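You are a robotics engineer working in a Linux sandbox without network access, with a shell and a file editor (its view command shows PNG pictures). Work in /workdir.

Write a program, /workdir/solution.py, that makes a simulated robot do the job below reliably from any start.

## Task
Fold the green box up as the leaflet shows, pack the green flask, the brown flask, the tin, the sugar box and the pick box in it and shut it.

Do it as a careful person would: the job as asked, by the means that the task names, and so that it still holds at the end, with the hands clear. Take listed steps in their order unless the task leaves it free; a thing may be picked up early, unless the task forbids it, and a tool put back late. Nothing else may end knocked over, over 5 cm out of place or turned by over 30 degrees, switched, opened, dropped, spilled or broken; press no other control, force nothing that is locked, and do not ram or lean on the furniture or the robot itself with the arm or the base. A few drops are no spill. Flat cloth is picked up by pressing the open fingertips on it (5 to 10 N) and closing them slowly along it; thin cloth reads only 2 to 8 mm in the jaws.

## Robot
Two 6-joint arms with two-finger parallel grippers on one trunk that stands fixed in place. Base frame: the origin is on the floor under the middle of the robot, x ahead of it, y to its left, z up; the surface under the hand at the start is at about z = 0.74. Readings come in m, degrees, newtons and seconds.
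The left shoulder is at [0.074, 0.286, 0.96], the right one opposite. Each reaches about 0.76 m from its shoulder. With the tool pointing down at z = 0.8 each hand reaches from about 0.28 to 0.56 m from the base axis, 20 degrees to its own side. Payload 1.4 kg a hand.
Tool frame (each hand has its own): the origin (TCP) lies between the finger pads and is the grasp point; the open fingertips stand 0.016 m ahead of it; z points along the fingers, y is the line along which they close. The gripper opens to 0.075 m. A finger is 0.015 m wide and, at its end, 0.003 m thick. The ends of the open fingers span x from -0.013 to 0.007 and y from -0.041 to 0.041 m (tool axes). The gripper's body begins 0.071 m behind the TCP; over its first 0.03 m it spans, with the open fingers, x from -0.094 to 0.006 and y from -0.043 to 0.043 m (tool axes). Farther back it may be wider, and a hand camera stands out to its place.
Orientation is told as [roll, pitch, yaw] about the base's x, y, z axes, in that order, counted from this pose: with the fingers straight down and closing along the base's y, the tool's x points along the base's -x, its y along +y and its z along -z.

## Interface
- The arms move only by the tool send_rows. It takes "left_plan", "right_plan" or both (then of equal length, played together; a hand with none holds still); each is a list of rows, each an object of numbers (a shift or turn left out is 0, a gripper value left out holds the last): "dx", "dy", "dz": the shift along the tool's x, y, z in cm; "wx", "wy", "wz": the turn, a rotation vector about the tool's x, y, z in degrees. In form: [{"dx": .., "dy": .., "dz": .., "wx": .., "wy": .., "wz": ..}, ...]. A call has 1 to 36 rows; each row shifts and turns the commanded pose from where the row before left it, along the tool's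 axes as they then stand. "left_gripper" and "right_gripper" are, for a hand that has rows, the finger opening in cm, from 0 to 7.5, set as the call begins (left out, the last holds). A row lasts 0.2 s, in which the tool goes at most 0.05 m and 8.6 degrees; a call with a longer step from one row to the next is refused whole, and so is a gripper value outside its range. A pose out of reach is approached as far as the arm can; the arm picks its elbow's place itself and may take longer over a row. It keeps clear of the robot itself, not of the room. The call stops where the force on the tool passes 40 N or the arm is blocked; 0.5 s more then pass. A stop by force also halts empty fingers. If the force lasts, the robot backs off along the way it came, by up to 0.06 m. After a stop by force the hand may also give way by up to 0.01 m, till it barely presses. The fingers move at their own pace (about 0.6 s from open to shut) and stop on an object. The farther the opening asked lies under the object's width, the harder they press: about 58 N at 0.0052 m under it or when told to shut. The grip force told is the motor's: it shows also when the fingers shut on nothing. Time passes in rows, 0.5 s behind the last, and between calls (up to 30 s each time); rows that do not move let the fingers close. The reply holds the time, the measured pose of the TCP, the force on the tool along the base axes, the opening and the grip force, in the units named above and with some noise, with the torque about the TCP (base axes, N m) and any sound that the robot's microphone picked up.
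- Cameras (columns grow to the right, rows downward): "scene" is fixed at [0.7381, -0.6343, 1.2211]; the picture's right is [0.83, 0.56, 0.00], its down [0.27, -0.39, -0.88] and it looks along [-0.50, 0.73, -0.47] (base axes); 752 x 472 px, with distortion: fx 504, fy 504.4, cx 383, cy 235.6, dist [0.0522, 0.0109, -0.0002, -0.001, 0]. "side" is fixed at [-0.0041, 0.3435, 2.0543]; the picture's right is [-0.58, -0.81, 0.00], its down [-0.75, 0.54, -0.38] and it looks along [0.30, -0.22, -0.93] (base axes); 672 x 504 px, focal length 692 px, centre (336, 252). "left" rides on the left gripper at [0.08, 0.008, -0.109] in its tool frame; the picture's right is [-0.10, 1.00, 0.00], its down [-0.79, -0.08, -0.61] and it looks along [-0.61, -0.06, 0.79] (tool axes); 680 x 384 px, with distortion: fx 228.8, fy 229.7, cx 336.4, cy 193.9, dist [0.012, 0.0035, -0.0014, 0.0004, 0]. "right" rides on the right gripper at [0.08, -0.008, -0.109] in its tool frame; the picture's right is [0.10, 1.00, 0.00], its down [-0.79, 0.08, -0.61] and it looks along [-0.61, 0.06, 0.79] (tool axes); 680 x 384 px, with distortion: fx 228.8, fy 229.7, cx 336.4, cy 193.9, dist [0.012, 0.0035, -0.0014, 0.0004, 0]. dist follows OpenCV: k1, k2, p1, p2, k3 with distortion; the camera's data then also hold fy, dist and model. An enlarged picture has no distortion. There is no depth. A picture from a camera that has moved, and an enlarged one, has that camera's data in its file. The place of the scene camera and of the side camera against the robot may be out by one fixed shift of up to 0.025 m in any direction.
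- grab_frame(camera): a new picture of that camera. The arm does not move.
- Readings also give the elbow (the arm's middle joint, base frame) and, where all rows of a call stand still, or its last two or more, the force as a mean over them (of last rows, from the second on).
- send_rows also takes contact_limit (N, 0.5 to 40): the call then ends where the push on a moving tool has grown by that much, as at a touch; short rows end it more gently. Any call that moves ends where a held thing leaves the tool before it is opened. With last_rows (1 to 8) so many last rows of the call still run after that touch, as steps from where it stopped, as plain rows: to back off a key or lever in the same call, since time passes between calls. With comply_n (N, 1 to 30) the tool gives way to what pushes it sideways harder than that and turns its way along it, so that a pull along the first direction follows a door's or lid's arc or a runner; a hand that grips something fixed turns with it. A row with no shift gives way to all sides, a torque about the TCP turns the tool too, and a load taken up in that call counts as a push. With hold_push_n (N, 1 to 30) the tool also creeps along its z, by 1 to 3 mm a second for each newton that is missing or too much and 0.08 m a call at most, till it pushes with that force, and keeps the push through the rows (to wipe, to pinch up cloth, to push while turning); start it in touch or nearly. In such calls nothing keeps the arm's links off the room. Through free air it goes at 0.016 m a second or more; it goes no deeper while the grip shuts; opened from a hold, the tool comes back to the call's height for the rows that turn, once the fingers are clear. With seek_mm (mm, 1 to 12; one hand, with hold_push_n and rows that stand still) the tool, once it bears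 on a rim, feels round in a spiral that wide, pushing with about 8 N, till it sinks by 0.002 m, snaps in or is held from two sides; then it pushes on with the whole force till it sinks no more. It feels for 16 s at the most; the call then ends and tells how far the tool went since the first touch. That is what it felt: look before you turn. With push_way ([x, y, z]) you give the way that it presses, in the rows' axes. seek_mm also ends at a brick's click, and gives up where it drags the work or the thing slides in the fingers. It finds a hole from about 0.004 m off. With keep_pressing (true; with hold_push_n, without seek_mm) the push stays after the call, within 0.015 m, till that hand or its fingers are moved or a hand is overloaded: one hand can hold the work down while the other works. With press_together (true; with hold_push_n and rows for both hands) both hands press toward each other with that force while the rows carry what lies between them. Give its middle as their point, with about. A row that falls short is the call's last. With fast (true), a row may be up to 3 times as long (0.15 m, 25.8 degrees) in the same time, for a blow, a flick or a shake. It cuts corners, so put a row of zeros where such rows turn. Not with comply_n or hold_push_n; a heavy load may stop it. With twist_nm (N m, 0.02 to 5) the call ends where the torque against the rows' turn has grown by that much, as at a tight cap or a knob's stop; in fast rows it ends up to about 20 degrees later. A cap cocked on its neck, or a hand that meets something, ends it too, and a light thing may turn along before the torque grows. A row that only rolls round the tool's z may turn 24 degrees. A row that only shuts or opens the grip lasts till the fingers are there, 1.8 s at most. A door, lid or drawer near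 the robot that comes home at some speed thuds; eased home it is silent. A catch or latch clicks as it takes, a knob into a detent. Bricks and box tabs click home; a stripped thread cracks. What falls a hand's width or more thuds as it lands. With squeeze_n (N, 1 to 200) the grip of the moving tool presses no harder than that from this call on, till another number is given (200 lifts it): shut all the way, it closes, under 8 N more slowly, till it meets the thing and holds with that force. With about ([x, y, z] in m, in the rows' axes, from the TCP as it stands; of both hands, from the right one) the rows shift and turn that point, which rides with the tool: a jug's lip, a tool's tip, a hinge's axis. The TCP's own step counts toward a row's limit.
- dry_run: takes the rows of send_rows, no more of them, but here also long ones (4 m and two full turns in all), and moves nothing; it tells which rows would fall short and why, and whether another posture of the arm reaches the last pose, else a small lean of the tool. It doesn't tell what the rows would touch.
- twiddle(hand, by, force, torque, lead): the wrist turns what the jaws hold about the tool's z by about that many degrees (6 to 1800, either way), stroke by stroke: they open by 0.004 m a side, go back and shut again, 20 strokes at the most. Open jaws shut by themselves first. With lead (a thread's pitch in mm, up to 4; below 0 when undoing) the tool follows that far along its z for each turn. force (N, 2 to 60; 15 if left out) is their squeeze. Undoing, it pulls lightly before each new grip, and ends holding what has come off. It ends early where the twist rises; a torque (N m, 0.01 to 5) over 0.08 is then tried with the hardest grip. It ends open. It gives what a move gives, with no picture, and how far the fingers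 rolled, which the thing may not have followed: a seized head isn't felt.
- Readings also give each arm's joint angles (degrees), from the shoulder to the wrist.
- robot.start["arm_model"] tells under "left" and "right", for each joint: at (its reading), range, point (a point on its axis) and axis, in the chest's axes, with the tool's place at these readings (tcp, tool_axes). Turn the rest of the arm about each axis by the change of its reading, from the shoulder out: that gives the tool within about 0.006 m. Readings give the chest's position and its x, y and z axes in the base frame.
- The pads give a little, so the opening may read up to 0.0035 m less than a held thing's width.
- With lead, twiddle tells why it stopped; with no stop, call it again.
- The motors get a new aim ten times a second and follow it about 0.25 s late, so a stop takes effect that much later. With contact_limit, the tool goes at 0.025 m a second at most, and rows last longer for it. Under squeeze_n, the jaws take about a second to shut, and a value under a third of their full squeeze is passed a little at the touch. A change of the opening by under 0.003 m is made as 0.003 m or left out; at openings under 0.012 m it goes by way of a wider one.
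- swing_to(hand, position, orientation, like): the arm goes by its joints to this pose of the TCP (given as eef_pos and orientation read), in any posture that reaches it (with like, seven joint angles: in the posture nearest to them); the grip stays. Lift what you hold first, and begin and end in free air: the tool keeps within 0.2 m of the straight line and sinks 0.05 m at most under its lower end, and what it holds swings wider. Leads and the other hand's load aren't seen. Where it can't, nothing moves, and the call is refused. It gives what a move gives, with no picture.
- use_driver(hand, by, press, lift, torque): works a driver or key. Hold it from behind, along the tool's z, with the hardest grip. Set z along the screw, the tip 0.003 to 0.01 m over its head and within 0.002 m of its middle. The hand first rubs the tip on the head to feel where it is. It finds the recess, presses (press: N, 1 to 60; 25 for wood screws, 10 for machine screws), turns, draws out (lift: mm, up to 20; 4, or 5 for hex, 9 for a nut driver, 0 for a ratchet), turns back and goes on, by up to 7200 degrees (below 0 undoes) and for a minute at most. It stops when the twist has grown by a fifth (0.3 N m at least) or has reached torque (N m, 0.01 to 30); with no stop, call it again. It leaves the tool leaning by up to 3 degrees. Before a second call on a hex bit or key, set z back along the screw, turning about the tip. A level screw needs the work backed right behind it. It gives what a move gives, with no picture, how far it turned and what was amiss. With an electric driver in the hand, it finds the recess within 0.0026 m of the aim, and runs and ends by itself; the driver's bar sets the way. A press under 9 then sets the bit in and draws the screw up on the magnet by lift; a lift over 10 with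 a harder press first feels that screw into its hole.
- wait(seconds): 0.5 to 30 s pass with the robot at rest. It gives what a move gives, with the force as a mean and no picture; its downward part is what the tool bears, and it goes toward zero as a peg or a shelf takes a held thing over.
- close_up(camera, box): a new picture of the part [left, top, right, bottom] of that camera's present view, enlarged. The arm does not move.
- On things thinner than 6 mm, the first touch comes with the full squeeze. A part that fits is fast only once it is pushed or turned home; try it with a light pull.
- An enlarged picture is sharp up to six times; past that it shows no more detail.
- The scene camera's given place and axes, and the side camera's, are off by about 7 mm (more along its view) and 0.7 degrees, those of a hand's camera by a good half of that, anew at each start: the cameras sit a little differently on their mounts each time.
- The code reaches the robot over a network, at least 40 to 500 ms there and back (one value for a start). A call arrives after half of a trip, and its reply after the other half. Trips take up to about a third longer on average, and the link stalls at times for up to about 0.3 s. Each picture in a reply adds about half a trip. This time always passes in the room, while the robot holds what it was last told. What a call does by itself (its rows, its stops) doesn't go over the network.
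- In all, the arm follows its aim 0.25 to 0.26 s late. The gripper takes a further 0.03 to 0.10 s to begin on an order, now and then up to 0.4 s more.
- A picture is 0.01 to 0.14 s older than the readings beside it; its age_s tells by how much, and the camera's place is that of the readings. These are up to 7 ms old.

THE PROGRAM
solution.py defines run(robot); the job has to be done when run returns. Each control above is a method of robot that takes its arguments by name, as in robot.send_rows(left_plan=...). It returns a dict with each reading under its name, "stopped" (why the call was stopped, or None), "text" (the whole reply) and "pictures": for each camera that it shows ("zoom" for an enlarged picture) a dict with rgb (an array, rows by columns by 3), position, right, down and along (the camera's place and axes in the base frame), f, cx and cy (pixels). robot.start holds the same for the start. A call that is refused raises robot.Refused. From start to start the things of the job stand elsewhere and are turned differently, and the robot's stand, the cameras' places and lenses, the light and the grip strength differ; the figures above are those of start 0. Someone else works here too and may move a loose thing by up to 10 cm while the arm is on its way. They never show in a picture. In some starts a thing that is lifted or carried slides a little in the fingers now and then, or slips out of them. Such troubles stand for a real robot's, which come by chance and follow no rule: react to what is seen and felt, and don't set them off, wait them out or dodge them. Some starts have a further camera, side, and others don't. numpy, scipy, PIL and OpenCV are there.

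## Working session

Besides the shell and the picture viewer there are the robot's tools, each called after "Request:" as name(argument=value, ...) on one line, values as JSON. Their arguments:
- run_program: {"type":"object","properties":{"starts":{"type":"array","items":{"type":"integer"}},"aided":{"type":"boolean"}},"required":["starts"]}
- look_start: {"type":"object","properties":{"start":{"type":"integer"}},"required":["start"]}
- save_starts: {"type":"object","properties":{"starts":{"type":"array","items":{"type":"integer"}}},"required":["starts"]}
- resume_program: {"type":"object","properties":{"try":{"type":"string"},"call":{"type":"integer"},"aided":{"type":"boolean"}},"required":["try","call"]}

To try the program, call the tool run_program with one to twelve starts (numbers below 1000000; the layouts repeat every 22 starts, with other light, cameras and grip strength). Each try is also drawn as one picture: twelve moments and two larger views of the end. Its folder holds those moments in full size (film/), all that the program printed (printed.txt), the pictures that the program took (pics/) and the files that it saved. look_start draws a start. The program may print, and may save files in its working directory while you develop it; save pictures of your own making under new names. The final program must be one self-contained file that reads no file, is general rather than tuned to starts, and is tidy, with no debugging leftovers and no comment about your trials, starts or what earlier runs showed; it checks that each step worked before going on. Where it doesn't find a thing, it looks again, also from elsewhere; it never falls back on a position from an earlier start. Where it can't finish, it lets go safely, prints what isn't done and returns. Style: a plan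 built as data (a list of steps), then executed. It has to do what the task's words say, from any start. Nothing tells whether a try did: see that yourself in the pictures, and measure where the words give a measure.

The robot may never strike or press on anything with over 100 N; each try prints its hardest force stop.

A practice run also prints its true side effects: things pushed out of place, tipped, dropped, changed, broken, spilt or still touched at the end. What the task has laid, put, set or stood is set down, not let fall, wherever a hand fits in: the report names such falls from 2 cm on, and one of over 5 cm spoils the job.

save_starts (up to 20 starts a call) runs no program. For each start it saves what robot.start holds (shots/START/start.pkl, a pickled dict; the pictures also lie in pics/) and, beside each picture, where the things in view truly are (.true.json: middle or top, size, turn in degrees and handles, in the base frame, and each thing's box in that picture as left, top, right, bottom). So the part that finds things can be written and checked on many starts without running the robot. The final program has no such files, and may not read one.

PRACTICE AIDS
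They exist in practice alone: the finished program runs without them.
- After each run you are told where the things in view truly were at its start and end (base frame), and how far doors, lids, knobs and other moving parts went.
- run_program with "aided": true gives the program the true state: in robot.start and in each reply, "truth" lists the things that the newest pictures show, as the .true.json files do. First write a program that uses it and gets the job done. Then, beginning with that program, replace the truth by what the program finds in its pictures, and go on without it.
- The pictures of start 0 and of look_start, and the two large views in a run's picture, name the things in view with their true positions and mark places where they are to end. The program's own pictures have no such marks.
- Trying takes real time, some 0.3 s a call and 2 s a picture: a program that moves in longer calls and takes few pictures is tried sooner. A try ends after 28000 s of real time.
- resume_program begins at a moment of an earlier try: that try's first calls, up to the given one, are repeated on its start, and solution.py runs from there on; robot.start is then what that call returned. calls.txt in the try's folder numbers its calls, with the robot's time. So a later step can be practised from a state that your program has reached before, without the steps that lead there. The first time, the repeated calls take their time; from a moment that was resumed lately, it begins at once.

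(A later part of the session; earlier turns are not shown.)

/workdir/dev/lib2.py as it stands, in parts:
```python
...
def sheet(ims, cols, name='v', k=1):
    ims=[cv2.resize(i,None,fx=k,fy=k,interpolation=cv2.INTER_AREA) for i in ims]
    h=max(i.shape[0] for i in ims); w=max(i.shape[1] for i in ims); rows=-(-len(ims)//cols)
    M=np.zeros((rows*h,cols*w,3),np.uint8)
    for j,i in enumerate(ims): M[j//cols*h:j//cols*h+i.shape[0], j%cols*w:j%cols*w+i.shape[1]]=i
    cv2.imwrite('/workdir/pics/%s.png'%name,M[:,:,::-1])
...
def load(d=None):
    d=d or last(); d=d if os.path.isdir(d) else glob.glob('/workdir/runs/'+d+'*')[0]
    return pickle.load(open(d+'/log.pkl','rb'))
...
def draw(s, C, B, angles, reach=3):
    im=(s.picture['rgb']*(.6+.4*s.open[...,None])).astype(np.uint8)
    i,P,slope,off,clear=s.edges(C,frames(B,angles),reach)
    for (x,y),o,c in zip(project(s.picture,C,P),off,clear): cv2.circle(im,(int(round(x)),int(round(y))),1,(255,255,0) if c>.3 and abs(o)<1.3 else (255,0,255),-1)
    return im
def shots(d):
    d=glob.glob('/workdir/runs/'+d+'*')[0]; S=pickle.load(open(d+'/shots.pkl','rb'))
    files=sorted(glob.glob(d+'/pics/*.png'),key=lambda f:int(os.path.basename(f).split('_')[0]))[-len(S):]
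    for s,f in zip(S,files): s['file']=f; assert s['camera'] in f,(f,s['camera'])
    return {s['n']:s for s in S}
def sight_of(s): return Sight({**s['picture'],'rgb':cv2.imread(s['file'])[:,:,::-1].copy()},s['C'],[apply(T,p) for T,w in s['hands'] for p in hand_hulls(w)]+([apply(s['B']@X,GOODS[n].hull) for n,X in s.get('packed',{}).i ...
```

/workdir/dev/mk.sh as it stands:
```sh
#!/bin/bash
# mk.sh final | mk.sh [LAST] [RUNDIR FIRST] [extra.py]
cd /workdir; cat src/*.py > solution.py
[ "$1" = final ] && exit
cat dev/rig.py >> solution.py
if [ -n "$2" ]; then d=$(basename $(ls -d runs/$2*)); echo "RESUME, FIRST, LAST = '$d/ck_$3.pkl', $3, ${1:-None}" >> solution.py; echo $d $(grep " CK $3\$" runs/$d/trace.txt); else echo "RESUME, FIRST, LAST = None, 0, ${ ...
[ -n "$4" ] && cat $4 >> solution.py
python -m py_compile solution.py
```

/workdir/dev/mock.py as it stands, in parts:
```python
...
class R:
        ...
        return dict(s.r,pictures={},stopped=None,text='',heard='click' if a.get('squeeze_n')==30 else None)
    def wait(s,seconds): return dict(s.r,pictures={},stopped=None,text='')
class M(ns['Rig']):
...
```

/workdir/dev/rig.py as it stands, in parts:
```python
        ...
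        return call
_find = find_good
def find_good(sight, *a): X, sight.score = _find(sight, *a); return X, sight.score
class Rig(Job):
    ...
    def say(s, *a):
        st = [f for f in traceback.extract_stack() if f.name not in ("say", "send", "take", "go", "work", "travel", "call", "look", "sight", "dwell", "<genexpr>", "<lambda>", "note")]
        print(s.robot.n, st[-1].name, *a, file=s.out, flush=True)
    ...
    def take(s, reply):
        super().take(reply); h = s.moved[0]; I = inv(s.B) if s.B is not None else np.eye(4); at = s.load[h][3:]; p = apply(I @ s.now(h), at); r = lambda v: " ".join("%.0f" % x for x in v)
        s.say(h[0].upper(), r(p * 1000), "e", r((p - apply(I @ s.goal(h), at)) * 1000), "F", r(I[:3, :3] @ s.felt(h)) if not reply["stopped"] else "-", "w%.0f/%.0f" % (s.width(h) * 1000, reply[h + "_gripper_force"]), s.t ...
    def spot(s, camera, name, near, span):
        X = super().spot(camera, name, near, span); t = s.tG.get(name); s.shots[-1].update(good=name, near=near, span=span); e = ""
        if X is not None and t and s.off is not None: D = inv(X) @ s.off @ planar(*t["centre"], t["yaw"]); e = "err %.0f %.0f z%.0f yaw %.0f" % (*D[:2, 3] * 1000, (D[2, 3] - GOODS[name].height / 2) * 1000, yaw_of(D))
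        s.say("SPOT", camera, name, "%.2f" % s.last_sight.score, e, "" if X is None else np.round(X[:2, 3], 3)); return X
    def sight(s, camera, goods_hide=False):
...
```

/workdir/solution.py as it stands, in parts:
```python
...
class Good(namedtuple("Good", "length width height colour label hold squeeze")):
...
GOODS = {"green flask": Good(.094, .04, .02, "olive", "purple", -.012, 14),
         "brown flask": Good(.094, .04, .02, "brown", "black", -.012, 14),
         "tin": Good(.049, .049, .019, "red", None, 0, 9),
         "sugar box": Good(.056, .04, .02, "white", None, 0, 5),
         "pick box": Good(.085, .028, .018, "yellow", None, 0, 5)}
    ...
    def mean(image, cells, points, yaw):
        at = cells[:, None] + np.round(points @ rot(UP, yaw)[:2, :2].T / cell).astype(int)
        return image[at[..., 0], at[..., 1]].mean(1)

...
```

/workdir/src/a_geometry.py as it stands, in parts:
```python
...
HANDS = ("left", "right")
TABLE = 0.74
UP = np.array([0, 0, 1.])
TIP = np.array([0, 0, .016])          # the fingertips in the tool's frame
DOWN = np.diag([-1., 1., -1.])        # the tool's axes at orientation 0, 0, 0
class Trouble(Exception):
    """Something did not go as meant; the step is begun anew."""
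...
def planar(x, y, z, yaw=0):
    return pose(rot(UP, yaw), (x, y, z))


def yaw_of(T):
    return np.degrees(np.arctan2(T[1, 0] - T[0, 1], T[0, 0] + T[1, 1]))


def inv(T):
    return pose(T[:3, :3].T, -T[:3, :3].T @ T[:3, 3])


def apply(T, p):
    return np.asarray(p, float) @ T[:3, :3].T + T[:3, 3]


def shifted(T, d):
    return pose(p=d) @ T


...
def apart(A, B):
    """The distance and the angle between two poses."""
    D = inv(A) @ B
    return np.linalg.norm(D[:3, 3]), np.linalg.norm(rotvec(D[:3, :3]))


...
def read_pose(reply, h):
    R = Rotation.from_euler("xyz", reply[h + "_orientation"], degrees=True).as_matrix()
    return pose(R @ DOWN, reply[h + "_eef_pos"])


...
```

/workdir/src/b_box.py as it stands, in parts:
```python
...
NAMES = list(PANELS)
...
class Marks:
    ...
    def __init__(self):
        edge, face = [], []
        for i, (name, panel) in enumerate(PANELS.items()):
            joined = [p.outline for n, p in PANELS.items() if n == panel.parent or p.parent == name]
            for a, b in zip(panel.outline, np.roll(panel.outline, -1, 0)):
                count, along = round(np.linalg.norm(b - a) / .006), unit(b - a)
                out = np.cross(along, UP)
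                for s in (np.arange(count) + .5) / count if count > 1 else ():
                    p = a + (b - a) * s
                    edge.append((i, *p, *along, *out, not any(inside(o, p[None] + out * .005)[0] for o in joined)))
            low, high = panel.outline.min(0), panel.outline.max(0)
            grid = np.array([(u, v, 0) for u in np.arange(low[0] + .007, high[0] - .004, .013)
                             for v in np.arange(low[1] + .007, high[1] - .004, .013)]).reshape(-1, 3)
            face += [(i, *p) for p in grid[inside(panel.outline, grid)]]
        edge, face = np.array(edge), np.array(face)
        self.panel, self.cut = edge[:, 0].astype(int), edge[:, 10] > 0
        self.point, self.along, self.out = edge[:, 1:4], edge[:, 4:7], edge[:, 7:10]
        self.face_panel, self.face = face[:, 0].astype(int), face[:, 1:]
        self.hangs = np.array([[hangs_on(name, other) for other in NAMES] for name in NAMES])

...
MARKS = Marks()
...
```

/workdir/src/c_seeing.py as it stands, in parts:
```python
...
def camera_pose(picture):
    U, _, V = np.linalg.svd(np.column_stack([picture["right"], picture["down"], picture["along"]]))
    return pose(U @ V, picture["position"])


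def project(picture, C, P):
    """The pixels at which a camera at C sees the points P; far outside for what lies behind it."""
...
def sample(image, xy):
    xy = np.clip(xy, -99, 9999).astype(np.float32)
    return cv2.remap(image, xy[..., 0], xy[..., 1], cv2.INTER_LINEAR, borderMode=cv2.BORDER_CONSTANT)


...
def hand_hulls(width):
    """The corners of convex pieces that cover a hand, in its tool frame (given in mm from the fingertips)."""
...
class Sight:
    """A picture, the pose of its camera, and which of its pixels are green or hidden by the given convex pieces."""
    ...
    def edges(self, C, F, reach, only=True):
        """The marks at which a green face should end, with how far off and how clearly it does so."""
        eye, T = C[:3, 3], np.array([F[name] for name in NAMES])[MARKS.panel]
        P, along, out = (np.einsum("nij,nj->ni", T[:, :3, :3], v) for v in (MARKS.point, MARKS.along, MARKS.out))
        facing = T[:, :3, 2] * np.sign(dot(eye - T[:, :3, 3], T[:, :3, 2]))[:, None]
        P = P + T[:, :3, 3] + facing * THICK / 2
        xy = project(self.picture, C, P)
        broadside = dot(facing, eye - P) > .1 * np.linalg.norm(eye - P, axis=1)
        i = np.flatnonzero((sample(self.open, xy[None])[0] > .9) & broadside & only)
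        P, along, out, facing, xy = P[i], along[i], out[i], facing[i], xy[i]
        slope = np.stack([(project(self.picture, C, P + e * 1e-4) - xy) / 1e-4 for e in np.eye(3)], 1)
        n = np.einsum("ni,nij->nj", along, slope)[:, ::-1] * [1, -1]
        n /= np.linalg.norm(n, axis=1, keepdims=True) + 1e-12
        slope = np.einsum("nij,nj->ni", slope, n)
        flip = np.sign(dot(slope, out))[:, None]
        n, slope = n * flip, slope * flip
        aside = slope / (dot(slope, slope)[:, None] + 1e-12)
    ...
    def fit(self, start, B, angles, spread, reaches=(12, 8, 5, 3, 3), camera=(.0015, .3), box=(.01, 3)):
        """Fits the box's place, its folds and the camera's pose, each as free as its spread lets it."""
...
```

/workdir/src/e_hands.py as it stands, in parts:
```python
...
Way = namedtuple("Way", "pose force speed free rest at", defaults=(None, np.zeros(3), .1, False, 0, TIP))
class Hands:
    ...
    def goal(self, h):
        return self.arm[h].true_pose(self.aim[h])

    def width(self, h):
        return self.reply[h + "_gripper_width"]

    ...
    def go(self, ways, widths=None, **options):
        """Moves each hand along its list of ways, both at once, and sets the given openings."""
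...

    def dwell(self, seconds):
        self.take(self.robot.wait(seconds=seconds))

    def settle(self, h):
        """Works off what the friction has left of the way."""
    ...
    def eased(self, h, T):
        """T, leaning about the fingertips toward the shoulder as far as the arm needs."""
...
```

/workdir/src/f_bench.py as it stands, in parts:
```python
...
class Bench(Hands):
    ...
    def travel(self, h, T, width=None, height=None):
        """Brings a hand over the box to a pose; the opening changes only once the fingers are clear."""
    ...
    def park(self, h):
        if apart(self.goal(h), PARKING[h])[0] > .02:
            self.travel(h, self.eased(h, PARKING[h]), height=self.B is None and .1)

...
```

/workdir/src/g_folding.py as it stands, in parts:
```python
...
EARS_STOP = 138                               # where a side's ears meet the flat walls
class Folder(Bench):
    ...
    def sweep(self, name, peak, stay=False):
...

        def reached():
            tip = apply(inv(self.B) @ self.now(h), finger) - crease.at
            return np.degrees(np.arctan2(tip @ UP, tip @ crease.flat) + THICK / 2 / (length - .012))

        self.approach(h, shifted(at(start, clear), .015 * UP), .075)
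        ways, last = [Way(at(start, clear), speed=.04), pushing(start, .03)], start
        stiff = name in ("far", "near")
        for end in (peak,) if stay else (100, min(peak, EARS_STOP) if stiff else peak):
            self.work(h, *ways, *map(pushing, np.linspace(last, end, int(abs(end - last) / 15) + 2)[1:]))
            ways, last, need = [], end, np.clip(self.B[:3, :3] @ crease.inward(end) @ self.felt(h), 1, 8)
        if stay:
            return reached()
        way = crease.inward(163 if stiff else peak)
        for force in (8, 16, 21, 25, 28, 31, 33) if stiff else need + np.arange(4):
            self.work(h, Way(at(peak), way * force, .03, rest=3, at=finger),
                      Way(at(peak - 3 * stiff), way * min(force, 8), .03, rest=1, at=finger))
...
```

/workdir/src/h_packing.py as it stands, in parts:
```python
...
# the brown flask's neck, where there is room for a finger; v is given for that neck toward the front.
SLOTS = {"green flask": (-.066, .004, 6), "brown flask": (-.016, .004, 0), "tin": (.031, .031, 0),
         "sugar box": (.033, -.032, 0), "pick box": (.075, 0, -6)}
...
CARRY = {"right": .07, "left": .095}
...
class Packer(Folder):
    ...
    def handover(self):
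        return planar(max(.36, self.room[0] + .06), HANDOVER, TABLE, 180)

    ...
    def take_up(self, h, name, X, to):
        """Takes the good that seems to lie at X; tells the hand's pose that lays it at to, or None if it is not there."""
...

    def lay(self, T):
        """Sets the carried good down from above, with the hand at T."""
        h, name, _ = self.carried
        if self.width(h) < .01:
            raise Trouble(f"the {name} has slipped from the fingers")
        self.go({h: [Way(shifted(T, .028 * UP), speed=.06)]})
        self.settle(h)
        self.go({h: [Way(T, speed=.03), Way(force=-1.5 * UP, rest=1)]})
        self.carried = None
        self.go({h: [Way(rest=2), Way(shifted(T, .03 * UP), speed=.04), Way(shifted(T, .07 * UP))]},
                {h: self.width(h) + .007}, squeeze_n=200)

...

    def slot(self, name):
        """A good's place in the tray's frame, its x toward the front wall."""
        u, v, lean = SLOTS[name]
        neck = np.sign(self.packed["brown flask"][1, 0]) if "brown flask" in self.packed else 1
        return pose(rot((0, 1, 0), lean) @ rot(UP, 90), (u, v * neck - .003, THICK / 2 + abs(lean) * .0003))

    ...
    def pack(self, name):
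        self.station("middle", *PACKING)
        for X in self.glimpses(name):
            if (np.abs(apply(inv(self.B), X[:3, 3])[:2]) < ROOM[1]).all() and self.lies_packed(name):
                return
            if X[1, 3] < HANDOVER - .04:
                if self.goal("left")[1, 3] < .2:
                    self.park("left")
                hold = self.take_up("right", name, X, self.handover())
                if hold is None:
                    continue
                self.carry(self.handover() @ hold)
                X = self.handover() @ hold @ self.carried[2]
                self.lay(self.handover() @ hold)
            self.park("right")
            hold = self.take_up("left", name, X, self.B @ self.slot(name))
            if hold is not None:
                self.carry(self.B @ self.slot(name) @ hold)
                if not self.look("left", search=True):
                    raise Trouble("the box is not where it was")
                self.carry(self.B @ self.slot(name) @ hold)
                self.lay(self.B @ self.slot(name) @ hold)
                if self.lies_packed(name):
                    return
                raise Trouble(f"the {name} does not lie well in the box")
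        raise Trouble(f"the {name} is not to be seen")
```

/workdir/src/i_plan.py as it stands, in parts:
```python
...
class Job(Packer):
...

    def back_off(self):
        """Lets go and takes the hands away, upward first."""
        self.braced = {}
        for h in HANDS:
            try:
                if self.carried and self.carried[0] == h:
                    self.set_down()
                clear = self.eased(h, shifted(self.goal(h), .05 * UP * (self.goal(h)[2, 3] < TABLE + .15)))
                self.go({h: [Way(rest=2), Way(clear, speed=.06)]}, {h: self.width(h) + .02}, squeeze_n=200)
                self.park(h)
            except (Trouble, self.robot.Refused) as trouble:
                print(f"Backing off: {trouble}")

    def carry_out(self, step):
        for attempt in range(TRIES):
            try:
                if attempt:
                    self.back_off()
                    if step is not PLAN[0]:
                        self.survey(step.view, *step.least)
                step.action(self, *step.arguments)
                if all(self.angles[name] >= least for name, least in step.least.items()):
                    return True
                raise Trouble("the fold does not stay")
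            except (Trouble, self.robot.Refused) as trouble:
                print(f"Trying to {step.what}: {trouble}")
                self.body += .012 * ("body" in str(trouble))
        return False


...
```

View /workdir/pics/v.png

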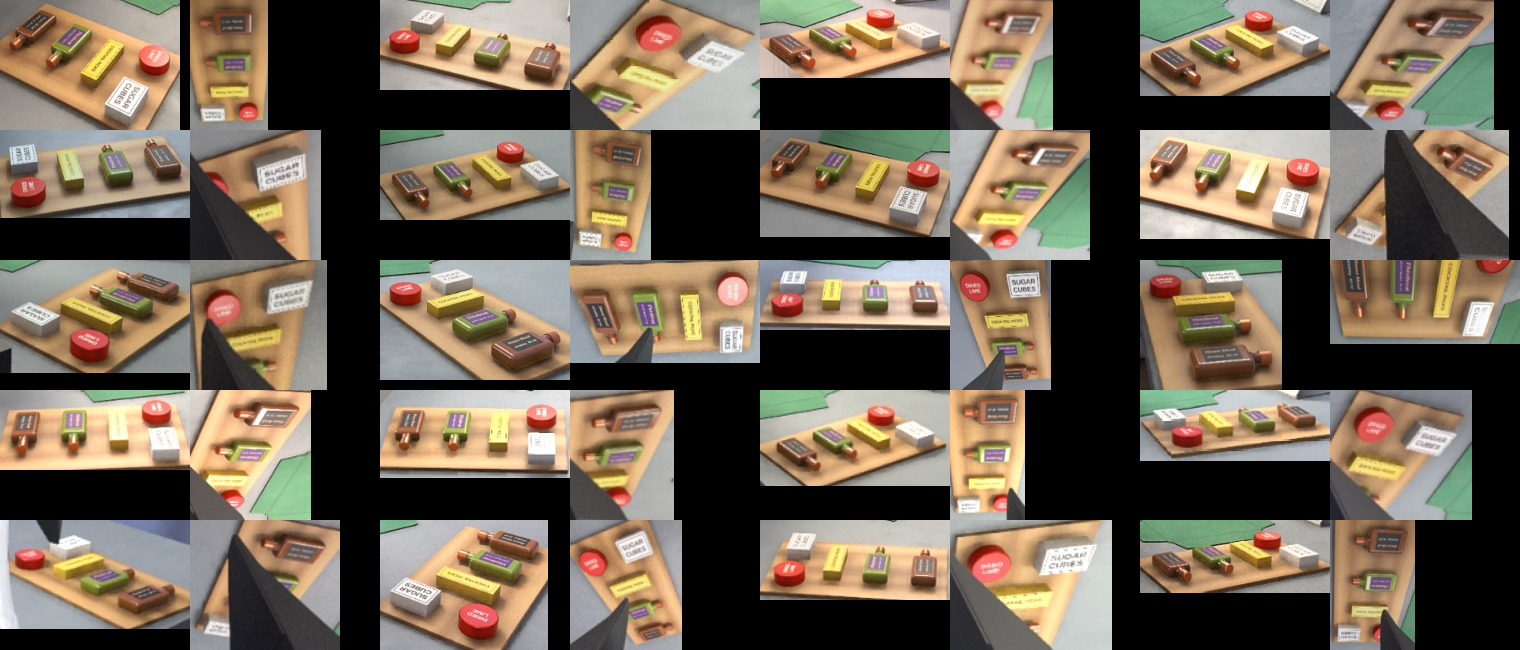

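```bash
cd /workdir && cat > dev/t6.py <<'E'
exec(open('/workdir/dev/lib2.py').read())
def balanced(rgb):
    f = cv2.GaussianBlur(rgb.astype(np.float32), (0, 0), .6) + 1
    grey = f[(f.min(2) > .8 * f.max(2)) & (f.max(2) > 70) & (f.max(2) < 245)]
    return f/np.median(grey,0), f
def saved(cams=('scene','right')):
    for k in range(20):
        S=pickle.load(open('/workdir/shots/%d/start.pkl'%k,'rb'))
        for cam in cams:
            if cam not in S['pictures']: continue
            p=S['pictures'][cam]; T={t['name']:t for t in json.load(open(glob.glob('/workdir/shots/%d/pics/*_%s.true.json'%(k,cam))[0]))['things']}
            yield k,cam,S,p,T
if __name__=='__main__':
    out={}
    for k,cam,S,p,T in saved():
        si=Sight(p,camera_pose(p),[apply(read_pose(S,h),q) for h in HANDS for q in hand_hulls(.075)]); b,f=balanced(p['rgb']); hsv=cv2.cvtColor(b.astype(np.float32),cv2.COLOR_RGB2HSV)
        for n,g in GOODS.items():
            t=T.get(n)
            if not t or 'box' not in t: continue
            X=planar(*t['centre'][:2],.748,t['yaw']); sq=np.array([(x*g.length/2,y*g.width/2,z*g.height) for x in(-1,1) for y in(-1,1) for z in(0,1)])
            xy=project(p,si.C,apply(X,sq)); d=np.reshape(t['box'],(2,2)).mean(0)-(xy.min(0)+xy.max(0))/2
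            if (sample(si.open,(xy+d)[None])<1).any(): continue
            parts={n:[(x,y,g.height) for x in np.linspace(-.35,.35,6)*g.length for y in np.linspace(-.3,.3,4)*g.width],'tan':[(x,y*(g.width/2+.012),0) for x in(-.01,0,.01) for y in(-1,1)] if n=='pick box' else []}
            if g.label: parts={n:[(x,y*.0165,.017) for x in np.linspace(-.04,.012,8) for y in(-1,1)]+[(x,y,.018) for x in(-.042,.014) for y in(-.008,0,.008)], n+' label':[(x,y,.02) for x in np.linspace(-.028,.002,5) for y in(-.007,0,.007)], 'cap':[(x,0,.016) for x in(.036,.04,.043)]}
            for c,P in parts.items():
                if P:
                    v=np.median(sample(b.astype(np.float32),(project(p,si.C,apply(X,P))+d)[None])[0],0); h=cv2.cvtColor(v[None,None].astype(np.float32),cv2.COLOR_RGB2HSV)[0,0]; h[0]=(h[0]+30)%360-30
                    out.setdefault(c,[]).append(h)
        g=hsv[cv2.erode(si.green,np.ones((9,9),np.uint8))>0]
        if len(g)>500: out.setdefault('card',[]).append(np.median(g,0))
    for c,v in out.items():
        v=np.array(v); print('%-18s'%c,len(v),*[np.round(np.percentile(v[:,i],(0,10,50,90,100))*m).astype(int) for i,m in enumerate((1,100,100))])
E
python dev/t6.py
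```

```text
green flask        28 [ 5 27 48 60 64] [18 25 36 50 52] [ 69  79 103 116 136]
green flask label  28 [-27 -12 302 319 327] [14 15 20 24 28] [ 74  88  98 113 124]
cap                58 [15 19 26 38 47] [23 27 42 59 64] [ 82 101 135 157 186]
brown flask        30 [ 6 17 22 25 29] [11 27 43 54 59] [ 66  71  94 112 137]
brown flask label  30 [10 12 24 31 34] [ 7 10 20 28 35] [ 55  57  78  94 106]
tin                27 [-2 -1  4 10 15] [36 43 62 68 71] [111 142 154 175 193]
pick box           29 [42 48 52 59 63] [13 34 52 60 63] [146 148 160 177 192]
tan                29 [18 28 33 43 52] [32 36 48 53 55] [108 121 134 150 157]
card               40 [117 124 134 136 140] [28 29 30 32 32] [ 99 105 113 124 133]
sugar box          32 [-18   2  31  53 158] [ 1  2  5  9 10] [140 143 155 170 187]
```

```bash
cd /workdir && grep -n "swing_to" dev/*.py | cut -c1-330
```

```text
(no output)
```

```bash
cd /workdir && grep -l swing_to runs/*/calls.txt; grep -rn "swing_to(" /tmp/*.py runs/06[0-3]*/*.py 2>/dev/null | cut -c1-400 | head -3; ls runs/063_start0 | head -30
```

```text
runs/060_start0/calls.txt
runs/060_start0/solution.py:1481:        g.take(g.robot.swing_to(hand=h, position=list(map(float, S[:3, 3])), orientation=list(map(float, Rotation.from_matrix(S[:3, :3] @ DOWN).as_euler("xyz", degrees=True))), like=list(g.reply["left_joint angles"])))
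calls.txt
ck_10.pkl
ck_11.pkl
ck_12.pkl
ck_13.pkl
ck_14.pkl
ck_15.pkl
ck_16.pkl
ck_17.pkl
ck_4.pkl
ck_5.pkl
ck_6.pkl
ck_7.pkl
ck_8.pkl
ck_9.pkl
film
film.png
pics
printed.txt
shots.pkl
solution.py
trace.txt
```

```bash
cd /workdir && python - <<'E'
def sub(p,a,b):
    s=open(p).read(); assert a in s,(p,a); open(p,'w').write(s.replace(a,b,1))
sub('src/e_hands.py','''    def dwell(self, seconds):''','''    def anchor(self, h):
        """Sets the robot's own aim, which a stop may have shifted, to the pose last sent."""
        T = self.sent[h]
        orientation = Rotation.from_matrix(T[:3, :3] @ DOWN).as_euler("xyz", degrees=True)
        self.take(self.robot.swing_to(hand=h, position=T[:3, 3].tolist(), orientation=orientation.tolist(),
                                      like=list(self.reply[h + "_joint angles"])))

    def dwell(self, seconds):''')
sub('src/i_plan.py','''                self.park(h)
''','''                self.park(h)
                self.anchor(h)
''')
sub('src/g_folding.py','(peak,) if stay else (100, min(peak, EARS_STOP) if stiff else peak):','(peak,) if stay else (100, min(peak, EARS_STOP)) if stiff else np.linspace(100, peak, 3):')
sub('src/h_packing.py','"green flask": (-.066, .004, 6)','"green flask": (-.066, .004, 9)')
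sub('dev/rig.py','''        s.say("SPOT", camera, name, "%.2f" % s.last_sight.score, e, "" if X is None else np.round(X[:2, 3], 3)); return X''',
'''        if CRUTCH and t and s.off is not None:
            Y = s.off @ planar(*t["centre"], t["yaw"]); Y[2, 3] = t["centre"][2] - GOODS[name].height / 2; g = GOODS[name]; turn = 360 if g.label else 1 if g.length == g.width else 180
            if np.abs(Y[:2, 3] - near[:2]).max() > span + .01: Y = None
            if (X is None) != (Y is None) or X is not None and (apart(X, Y)[0] > .03 or abs((yaw_of(inv(X) @ Y) + turn / 2) % turn - turn / 2) > 20): X = Y; e += " CRUTCH"
        s.say("SPOT", camera, name, "%.2f" % s.last_sight.score, e, "" if X is None else np.round(X[:2, 3], 3)); return X''')
sub('dev/rig.py','_find = find_good','CRUTCH = True\n_find = find_good')
sub('dev/mock.py',"    def wait(s,seconds)","    def swing_to(s,**a): return s.wait(0)\n    def wait(s,seconds)")
E
dev/mk.sh && python dev/mock.py 4; dev/mk.sh 23 064 18
```

```text
4 calls 400 | rows | 3929 | (np.float64(0.245), 'left', ['lift_edge', 'pinch']) | (5, 'right', 'J4', 'pack', 'park') | cpu 21
064_start0 386 mark CK 18
```

Request:
resume_program(try="064_start0", call=386, aided=true)

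```text
start 0: the program ran to its end; ended at 1238 s after 110 calls; force stops 0; side effects: kit sugar is still touched; picture: runs/065_start0/film.png
truly, at the start (base frame, m): green box middle [0.371, 0.251, 0.741], turned -179.0 degrees; green flask middle [0.387, -0.256, 0.758], turned -86.0 degrees; green box inside top [0.371, 0.249, 0.743], turned -179.0 degrees; brown flask middle [0.311, -0.262, 0.758], turned -86.0 degrees; tin middle [0.519, -0.201, 0.757], turned -86.0 degrees; sugar box middle [0.526, -0.291, 0.758], turned -86.0 degrees; pick box middle [0.456, -0.251, 0.757], turned -86.0 degrees; green box right lid wing middle [0.251, 0.035, 0.741], turned to 0.0 degrees (shut 90.0, open 0.0); green box lid middle [0.373, 0.04, 0.741], turned to 0.0 degrees (shut 90.0, open 0.0); green box right back ear middle [0.239, 0.142, 0.741], turned to 0.0 degrees (shut 90.0, open 0.0); green box back wall middle [0.372, 0.143, 0.741], turned to -0.0 degrees (shut 90.0, open 0.0); green box lid flap middle [0.374, -0.059, 0.741], turned to 0.0 degrees (shut 90.0, open 0.0); kit goods board middle [0.418, -0.254, 0.744], turned -86.0 degrees; green box right side middle [0.238, 0.25, 0.741], turned to 0.0 degrees (shut 90.0, open 0.0); green box left lid wing middle [0.496, 0.038, 0.741], turned to 0.0 degrees (shut 90.0, open 0.0); green box left back ear middle [0.505, 0.145, 0.741], turned to 0.0 degrees (shut 90.0, open 0.0)
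truly, at the end (base frame, m): green box middle [0.394, 0.255, 0.741], turned -101.0 degrees; green flask middle [0.376, 0.193, 0.753], turned -11.0 degrees; green box inside top [0.396, 0.255, 0.743], turned -101.0 degrees; brown flask middle [0.387, 0.242, 0.753], turned -11.0 degrees; tin middle [0.432, 0.281, 0.752], turned -19.0 degrees; sugar box middle [0.365, 0.293, 0.837], turned -11.0 degrees; pick box middle [0.456, -0.251, 0.757], turned -86.0 degrees; green box wall top middle [0.317, 0.27, 0.795], turned to 88.1 degrees (shut 90.0, open 0.0); green box inner wall middle [0.321, 0.269, 0.769], turned to 91.1 degrees (shut 90.0, open 0.0); green box front wall middle [0.314, 0.27, 0.768], turned to 89.5 degrees (shut 90.0, open 0.0); green box left side middle [0.414, 0.36, 0.768], turned to 89.1 degrees (shut 90.0, open 0.0); green box left back ear middle [0.488, 0.317, 0.768], turned to 85.5 degrees (shut 90.0, open 0.0); green box right side middle [0.375, 0.15, 0.768], turned to 89.1 degrees (shut 90.0, open 0.0); green box back wall middle [0.494, 0.237, 0.759], turned to 41.9 degrees (shut 90.0, open 0.0); green box right back ear middle [0.459, 0.164, 0.768], turned to 85.5 degrees (shut 90.0, open 0.0); green box left lid wing middle [0.568, 0.328, 0.851], turned to 85.6 degrees (shut 90.0, open 0.0)
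truly, parts that move: green box right lid wing turns from 90 (shut) to 0 (open) degrees: 0 at the start, 0 to 88.7 on the way, 88.7 at the end; green box lid turns from 90 (shut) to 0 (open) degrees: 0 at the start, 0 to 8 on the way, 7.8 at the end; green box right back ear turns from 90 (shut) to 0 (open) degrees: 0 at the start, 0 to 85.6 on the way, 85.5 at the end; green box back wall turns from 90 (shut) to 0 (open) degrees: -0 at the start, -0 to 42.5 on the way, 41.9 at the end; green box lid flap turns from 90 (shut) to 0 (open) degrees: 0 at the start, 0 to 71.5 on the way, 71.5 at the end; green box right side turns from 90 (shut) to 0 (open) degrees: 0 at the start, 0 to 89.1 on the way, 89.1 at the end; green box left lid wing turns from 90 (shut) to 0 (open) degrees: 0 at the start, 0 to 85.6 on the way, 85.6 at the end; green box left back ear turns from 90 (shut) to 0 (open) degrees: 0 at the start, 0 to 85.6 on the way, 85.5 at the end
Trying to pack the tin: stopped in row 8 (left hand): the held thing left the tool; the commanded pose is now the measured one
Backing off: the left hand does not reach so far
Trying to pack the sugar box: stopped in row 12 (right hand): the held thing left the tool; the commanded pose is now the measured one
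Trying to pack the sugar box: the box is not where it was
GAVE UP at 20
Backing off: the left hand does not reach so far
calls 496 sim 1238 real 218
```

```bash
cd /workdir && cat runs/065_start0/trace.txt | cut -c1-190 | sed -n '22,200p'
```

```text
407 pack LOOK n75 s0.71 c0.96 k1 B 387 260 79 box -4 1 -1  
408 carry L -15 12 92 e 1 -1 -2 F -0 0 0 w40/15 box -4 1 -1   
409 lay L -15 13 35 e 1 0 -1 F -0 -0 0 w40/15 box -4 1 -1   
410 lay L -15 12 6 e 1 -1 -3 F -0 0 1 w40/15 box -4 1 -1   
411 lay L -16 6 79 e 0 -7 1 F -0 1 0 w47/0 box -4 1 -1   
412 survey L -15 8 221 e 1 -5 2 F -0 0 -1 w47/0 box -4 1 -1   
413 survey L -1 28 209 e -1 -2 -1 F 0 0 0 w0/45 box -4 1 -1   
414 survey LOOK n185 s0.93 c0.85 k1 B 387 259 79 box -3 1 -1  
415 spot SPOT left brown flask 0.35 err -5 -2 z0 yaw -1 [0.383 0.244]
415 mark CK 19
415 run STEP 19 pack the tin
416 spot SPOT scene tin 0.73 err -9 5 z-0 yaw -91 [ 0.515 -0.206]
417 take_up R -436 -211 53 e -3 2 -1 F 1 -0 0 w72/0 box -3 1 -1   
418 spot SPOT right tin 0.91 err -2 -2 z-0 yaw -95 [ 0.508 -0.199]
419 take_up R -431 -201 39 e -3 3 0 F 0 -0 1 w72/0 box -3 1 -1   
420 settle R -429 -204 38 e -1 -0 -1 F 0 0 2 w72/0 box -3 1 -1   
421 take_up R -430 -201 14 e -2 2 1 F 0 0 2 w72/0 box -3 1 -1   
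422 take_up R -430 -202 12 e -2 2 -2 F 0 0 2 w48/12 box -3 1 -1   
423 carry R -216 -8 66 e -1 5 -3 F -1 -0 5 w48/12 box -3 1 -1   
424 lay R -220 -6 29 e -4 7 -4 F 0 -1 4 w48/12 box -3 1 -1   
425 settle R -215 -9 31 e 0 4 -2 F -0 -0 3 w48/12 box -3 1 -1   
426 settle R -214 -15 36 e 1 -2 2 F 0 0 -2 w48/11 box -3 1 -1   
427 lay R -219 -12 6 e -4 2 -0 F 0 -0 0 w48/12 box -3 1 -1   
428 lay R -213 -16 79 e 3 -2 3 F -0 0 -1 w55/0 box -3 1 -1   
429 park R -563 -44 210 e -3 4 2 F 1 -0 -1 w55/0 box -3 1 -1   
430 take_up L -216 -12 45 e -1 1 -1 F 0 -0 0 w73/0 box -3 1 -1   
431 spot SPOT left tin 0.88 err -4 -1 z-0 yaw -65 [0.361 0.041]
432 take_up L -220 -16 29 e -0 -2 -1 F 0 1 2 w73/0 box -3 1 -1   
433 take_up L -220 -15 6 e -1 -1 0 F -0 0 -0 w73/0 box -3 1 -1   
434 take_up L -220 -15 4 e -1 0 -2 F 0 0 1 w48/10 box -3 1 -1   
435 carry L -219 -15 94 e -250 19 1 F - w21/0 box -3 1 -1   stopped in row 8 (left hand): the held thing left the tool; the commanded pose is now the measured one
436 back_off R -563 -44 209 e -0 -0 0 F 0 0 0 w75/0 box -3 1 -1   
437 anchor R -563 -44 209 e -0 -0 0 F 0 -0 -0 w75/0 box -3 1 -1   
438 survey L 1 30 211 e 1 0 1 F -0 -0 -1 w0/1 box -3 1 -1   
439 survey LOOK n185 s0.94 c0.93 k1 B 386 259 79 box -2 -1 -1  
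440 spot SPOT scene tin 0.76 err -13 24 z-0 yaw -68 [0.366 0.009]
441 take_up L -251 -24 45 e -2 2 -1 F 0 -1 -1 w73/0 box -2 -1 -1   
442 spot SPOT left tin 0.91 err -2 -2 z-0 yaw -56 [0.353 0.034]
443 take_up L -226 -7 46 e 1 2 -0 F -0 -1 -1 w73/0 box -2 -1 -1   
444 spot SPOT left tin 0.95 err -4 -2 z-0 yaw -64 [0.354 0.034]
445 take_up L -226 -10 31 e 0 1 1 F 0 -0 0 w73/0 box -2 -1 -1   
446 take_up L -227 -11 6 e -0 0 0 F 0 0 1 w73/0 box -2 -1 -1   
447 take_up L -226 -11 4 e 0 -0 -1 F 0 0 1 w48/12 box -2 -1 -1   
448 carry L 34 -35 93 e 3 -1 -1 F -1 0 0 w48/12 box -2 -1 -1   
449 pack LOOK n67 s0.93 c0.94 k1 B 388 259 79 box -4 2 -1  
450 carry L 33 -36 95 e 2 -2 1 F -0 0 -1 w48/12 box -4 2 -1   
451 lay L 33 -33 36 e 2 1 -0 F -0 -0 -1 w48/12 box -4 2 -1   
452 lay L 33 -33 7 e 2 1 -1 F -0 -0 -1 w48/12 box -4 2 -1   
453 lay L 34 -41 83 e 3 -7 4 F -0 0 -2 w55/0 box -4 2 -1   
454 survey L 33 -40 221 e 2 -6 2 F -0 0 -2 w55/0 box -4 2 -1   
455 survey L -1 30 212 e -1 -0 2 F 0 -0 -2 w0/40 box -4 2 -1   
456 survey LOOK n183 s0.92 c0.88 k1 B 386 258 79 box -2 -0 -1  
457 spot SPOT left tin 0.91 err -3 -3 z-0 yaw -16 [0.427 0.284]
457 mark CK 20
457 run STEP 20 pack the sugar box
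458 spot SPOT scene sugar box 0.98 err 4 9 z0 yaw 179 [ 0.521 -0.295]
459 take_up R -517 -235 52 e -0 3 -1 F -0 -0 1 w64/0 box -2 -0 -1   
460 spot SPOT right sugar box 0.92 err 3 0 z0 yaw 178 [ 0.512 -0.294]
461 take_up R -518 -228 38 e -0 1 -0 F -0 0 1 w64/0 box -2 -0 -1   
462 take_up R -519 -228 12 e -0 1 -2 F -0 0 2 w64/0 box -2 -0 -1   
463 take_up R -519 -228 10 e -1 1 -4 F -0 0 2 w40/6 box -2 -0 -1   
464 carry R -326 -144 73 e -112 -129 4 F - w15/0 box -2 -0 -1   stopped in row 12 (right hand): the held thing left the tool; the commanded pose is now the measured one
465 back_off L 0 27 210 e 0 -0 0 F -0 0 0 w20/0 box -2 -0 -1   
466 park L 191 127 199 e -1 2 1 F 0 -0 -0 w20/0 box -2 -0 -1   
467 anchor L 192 125 198 e 1 1 -0 F -0 -0 0 w20/0 box -2 -0 -1   
468 back_off R -324 -146 126 e 2 -2 3 F -0 0 -1 w20/0 box -2 -0 -1   
469 park R -558 -49 209 e 1 2 0 F -0 -0 -0 w20/0 box -2 -0 -1   
470 anchor R -558 -51 209 e 0 0 0 F -0 0 -0 w20/0 box -2 -0 -1   
471 survey L 194 123 220 e 3 -1 1 F -0 0 -1 w20/0 box -2 -0 -1   
472 survey L -1 31 210 e -1 1 0 F 0 -0 -0 w0/45 box -2 -0 -1   
473 survey LOOK n178 s0.95 c0.92 k1 B 386 257 79 box -1 0 -1  
474 spot SPOT scene sugar box 0.94 err 5 5 z0 yaw 179 [ 0.51  -0.204]
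475 take_up R -429 -208 52 e -0 1 -1 F 0 -0 -0 w64/0 box -1 0 -1   
476 spot SPOT right sugar box 0.96 err 1 2 z0 yaw 179 [ 0.505 -0.202]
477 take_up R -429 -204 38 e -1 -0 -0 F 0 -0 -1 w64/0 box -1 0 -1   
478 take_up R -429 -203 13 e -1 1 -0 F -0 0 1 w64/0 box -1 0 -1   
479 take_up R -429 -203 12 e -0 1 -2 F -0 0 2 w40/4 box -1 0 -1   
480 carry R -213 -12 69 e 1 2 1 F -0 -0 0 w40/4 box -1 0 -1   
481 lay R -213 -11 32 e 0 4 -2 F -0 -1 1 w40/4 box -1 0 -1   
482 settle R -212 -15 33 e 1 -0 -1 F -0 0 0 w40/5 box -1 0 -1   
483 lay R -213 -14 5 e 0 1 -0 F 0 -0 -2 w40/4 box -1 0 -1   
484 lay R -209 -18 83 e 5 -3 7 F -0 0 -2 w47/0 box -1 0 -1   
485 park R -559 -49 208 e -2 2 -1 F 0 -0 1 w47/0 box -1 0 -1   
486 take_up L -214 -12 46 e -1 3 0 F -0 -0 -0 w64/0 box -1 0 -1   
487 spot SPOT left sugar box 0.87 err -8 -3 z0 yaw -0 [0.363 0.045]
488 take_up L -214 -15 33 e -1 2 2 F 0 -0 0 w64/0 box -1 0 -1   
489 settle L -212 -16 27 e 1 1 -4 F 0 0 2 w64/0 box -1 0 -1   
490 settle L -214 -18 29 e -1 -0 -1 F 0 -0 -0 w64/0 box -1 0 -1   
491 take_up L -213 -16 7 e -0 1 1 F 0 -0 1 w64/0 box -1 0 -1   
492 take_up L -213 -16 6 e -0 1 -0 F 0 0 1 w40/5 box -1 0 -1   
493 carry L 34 31 93 e 1 2 -0 F -0 -0 0 w40/5 box -1 0 -1   
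494 pack BADLOOK n115 s0.54 c0.95 k5 B 386 257 79 box -1 0 -1  
495 back_off R -559 -50 207 e -1 0 -2 F 0 0 1 w67/0 box -1 0 -1   
496 anchor R -559 -50 207 e -1 0 -2 F 0 0 1 w67/0 box -1 0 -1   
```

```bash
cd /workdir && cat > /tmp/s.py <<'E'
exec(open('/workdir/dev/lib2.py').read())
S=shots('065'); ims=[]
for n in (494,449):
    s=S[n]; si=sight_of(s); sp={k:3 if abs(a)>5 else 1 for k,a in s['angles'].items()}
    f=si.fit(si.C,s['B'],s['angles'],sp); print(f.count,f.share,f.cover,(f.place-s['B'])[:2,3]); ims.append(draw(si,f.camera,f.place,f.angles))
sheet(ims,2)
E
python /tmp/s.py
```

```text
115 0.539906103286385 0.9522372748393325 [0.0015 0.0015]
67 0.9305555555555556 0.9368027098088448 [0.0029 0.0008]
```

View /workdir/pics/v.png

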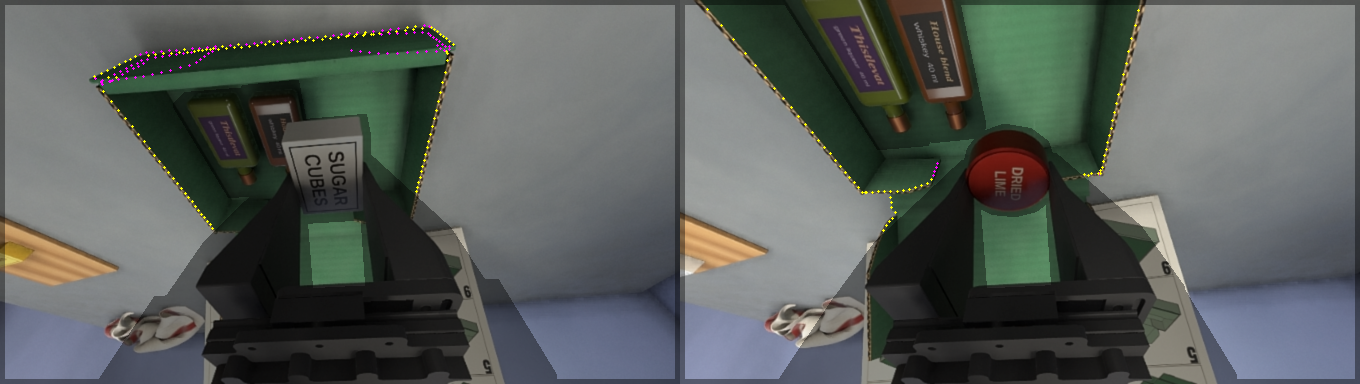

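```bash
cd /workdir && cat > dev/sub.py <<'E'
def sub(p,a,b):
    p='/workdir/'+p; s=open(p).read(); assert a in s,(p,a); open(p,'w').write(s.replace(a,b,1))
def between(p,a,b,new):
    p='/workdir/'+p; s=open(p).read(); i=s.index(a); j=s.index(b,i) if b else len(s); open(p,'w').write(s[:i]+new+s[j:])
E
python - <<'E'
exec(open('/workdir/dev/sub.py').read())
sub('src/c_seeing.py','''        i = np.flatnonzero((sample(self.open, xy[None])[0] > .9) & broadside & only)''','''        walled_in = MARKS.front_ear & (F["top"][2, 2] < -.9)
        i = np.flatnonzero((sample(self.open, xy[None])[0] > .9) & broadside & ~walled_in & only)''')
sub('src/b_box.py','''        self.point, self.along''','''        self.front_ear = np.array(["front ear" in name for name in NAMES])[self.panel]
        self.point, self.along''')
between('src/h_packing.py','    def lay(self','    def slot(','''    def holds(self):
        """Whether the carried good is still between the fingers."""
        h, name, X = self.carried
        return self.width(h) > np.ptp(apply(X, GOODS[name].outline)[:, 1]) - .008

    def carry(self, T):
        h = self.carried[0]
        self.travel(h, shifted(T, UP * (TABLE + CARRY[h] - apply(T, TIP)[2])), height=CARRY[h])

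    def lay(self, T):
        """Sets the carried good down from above, with the hand at T."""
        h, name, _ = self.carried
        if not self.holds():
            raise Trouble(f"the {name} has slipped from the fingers")
        self.go({h: [Way(shifted(T, .028 * UP), speed=.06)]})
        self.settle(h)
        self.go({h: [Way(T, speed=.03), Way(force=-1.5 * UP, rest=1)]})
        self.carried = None
        self.go({h: [Way(rest=2), Way(shifted(T, .03 * UP), speed=.04), Way(shifted(T, .07 * UP))]},
                {h: self.width(h) + .007}, squeeze_n=200)

    def hand_over(self):
        """Lays the carried good down between the arms and tells where it lies."""
        G = inv(self.carried[2])
        X = self.handover() @ planar(0, 0, 0, -np.degrees(np.arctan2(G[1, 0], G[0, 0])))
        self.carry(X @ G)
        self.lay(X @ G)
        return X

''')
sub('src/h_packing.py','''                hold = self.take_up("right", name, X, self.handover())
                if hold is None:
                    continue
                self.carry(self.handover() @ hold)
                X = self.handover() @ hold @ self.carried[2]
                self.lay(self.handover() @ hold)
''','''                if self.take_up("right", name, X, self.handover()) is None:
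                    continue
                X = self.hand_over()
''')
between('src/i_plan.py','    def back_off','    def carry_out','''    def back_off(self):
        """Lays down what is carried, lets go and takes the hands away, upward first."""
        self.braced = {}
        try:
            if self.carried and self.holds():
                self.hand_over()
        except (Trouble, self.robot.Refused) as trouble:
            print(f"Laying down: {trouble}")
        self.carried = None
        for h in HANDS:
            try:
                clear = self.eased(h, shifted(self.goal(h), .05 * UP * (self.goal(h)[2, 3] < TABLE + .15)))
                self.go({h: [Way(rest=2), Way(clear, speed=.06)]}, {h: self.width(h) + .02}, squeeze_n=200)
                self.park(h)
                self.anchor(h)
            except (Trouble, self.robot.Refused) as trouble:
                print(f"Backing off: {trouble}")

''')
E
python /tmp/s.py; dev/mk.sh && python dev/mock.py 4; dev/mk.sh 23 065 20
```

```text
98 0.7101449275362319 0.9584968811805872 [0.0022 0.0014]
67 0.9305555555555556 0.9368027098088448 [0.0029 0.0008]
4 calls 400 | rows | 3929 | (np.float64(0.245), 'left', ['lift_edge', 'pinch']) | (5, 'right', 'J4', 'pack', 'park') | cpu 20
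065_start0 457 mark CK 20
```

Request:
resume_program(try="065_start0", call=457, aided=true)

```text
start 0: the program ran to its end; ended at 1454 s after 132 calls; force stops 1, the hardest at 47 N; side effects: kit tin was dropped, not set down; tin was let fall 20 cm into its place; picture: runs/066_start0/film.png
truly, at the start (base frame, m): green box middle [0.371, 0.251, 0.741], turned -179.0 degrees; green flask middle [0.387, -0.256, 0.758], turned -86.0 degrees; green box inside top [0.371, 0.249, 0.743], turned -179.0 degrees; brown flask middle [0.311, -0.262, 0.758], turned -86.0 degrees; tin middle [0.519, -0.201, 0.757], turned -86.0 degrees; sugar box middle [0.526, -0.291, 0.758], turned -86.0 degrees; pick box middle [0.456, -0.251, 0.757], turned -86.0 degrees; green box right lid wing middle [0.251, 0.035, 0.741], turned to 0.0 degrees (shut 90.0, open 0.0); green box lid middle [0.373, 0.04, 0.741], turned to 0.0 degrees (shut 90.0, open 0.0); green box right back ear middle [0.239, 0.142, 0.741], turned to 0.0 degrees (shut 90.0, open 0.0); green box back wall middle [0.372, 0.143, 0.741], turned to -0.0 degrees (shut 90.0, open 0.0); green box lid flap middle [0.374, -0.059, 0.741], turned to 0.0 degrees (shut 90.0, open 0.0); kit goods board middle [0.418, -0.254, 0.744], turned -86.0 degrees; green box right side middle [0.238, 0.25, 0.741], turned to 0.0 degrees (shut 90.0, open 0.0); green box left lid wing middle [0.496, 0.038, 0.741], turned to 0.0 degrees (shut 90.0, open 0.0); green box left back ear middle [0.505, 0.145, 0.741], turned to 0.0 degrees (shut 90.0, open 0.0)
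truly, at the end (base frame, m): green box middle [0.41, 0.299, 0.741], turned 177.0 degrees; green flask middle [0.328, 0.327, 0.753], turned -93.0 degrees; green box inside top [0.41, 0.297, 0.743], turned 177.0 degrees; brown flask middle [0.395, 0.301, 0.753], turned -81.0 degrees; tin middle [0.347, 0.487, 0.749], turned -20.0 degrees; sugar box middle [0.444, 0.332, 0.753], turned -92.0 degrees; pick box middle [0.484, 0.293, 0.752], turned -92.0 degrees; green box lid flap middle [0.415, 0.385, 0.809], turned to 39.0 degrees (shut 90.0, open 0.0); green box wall top middle [0.414, 0.377, 0.795], turned to 89.7 degrees (shut 90.0, open 0.0); green box front wall middle [0.414, 0.381, 0.768], turned to 89.5 degrees (shut 90.0, open 0.0); green box right lid wing middle [0.308, 0.303, 0.788], turned to 89.5 degrees (shut 90.0, open 0.0); kit goods board middle [0.418, -0.254, 0.744], turned -86.0 degrees; green box right side middle [0.304, 0.305, 0.768], turned to 91.4 degrees (shut 90.0, open 0.0); green box lid middle [0.41, 0.291, 0.807], turned to 82.9 degrees (shut 90.0, open 0.0); green box right back ear middle [0.329, 0.225, 0.767], turned to 89.5 degrees (shut 90.0, open 0.0); green box left lid wing middle [0.512, 0.292, 0.788], turned to 89.5 degrees (shut 90.0, open 0.0)
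truly, parts that move: green box right lid wing turns from 90 (shut) to 0 (open) degrees: 0 at the start, 0 to 90.3 on the way, 89.5 at the end; green box lid turns from 90 (shut) to 0 (open) degrees: 0 at the start, 0 to 83.1 on the way, 82.9 at the end; green box right back ear turns from 90 (shut) to 0 (open) degrees: 0 at the start, 0 to 105.4 on the way, 89.5 at the end; green box back wall turns from 90 (shut) to 0 (open) degrees: -0 at the start, -0 to 90.5 on the way, 87.4 at the end; green box lid flap turns from 90 (shut) to 0 (open) degrees: 0 at the start, 0 to 114.5 on the way, 39 at the end; green box right side turns from 90 (shut) to 0 (open) degrees: 0 at the start, 0 to 91.4 on the way, 91.4 at the end; green box left lid wing turns from 90 (shut) to 0 (open) degrees: 0 at the start, 0 to 89.5 on the way, 89.5 at the end; green box left back ear turns from 90 (shut) to 0 (open) degrees: 0 at the start, 0 to 86.4 on the way, 86.4 at the end
Trying to pack the sugar box: stopped in row 4 (left hand): the force on the tool passed its limit at 47 N (the readings are from after the stop); the commanded pose is now the measured one
Trying to shut the lid: the fold does not stay
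Trying to shut the lid: stopped in row 8 (right hand): the arm was blocked; the commanded pose is now the measured one
GAVE UP at 22
back=88 lid=83 calls 589 sim 1454 real 361
```

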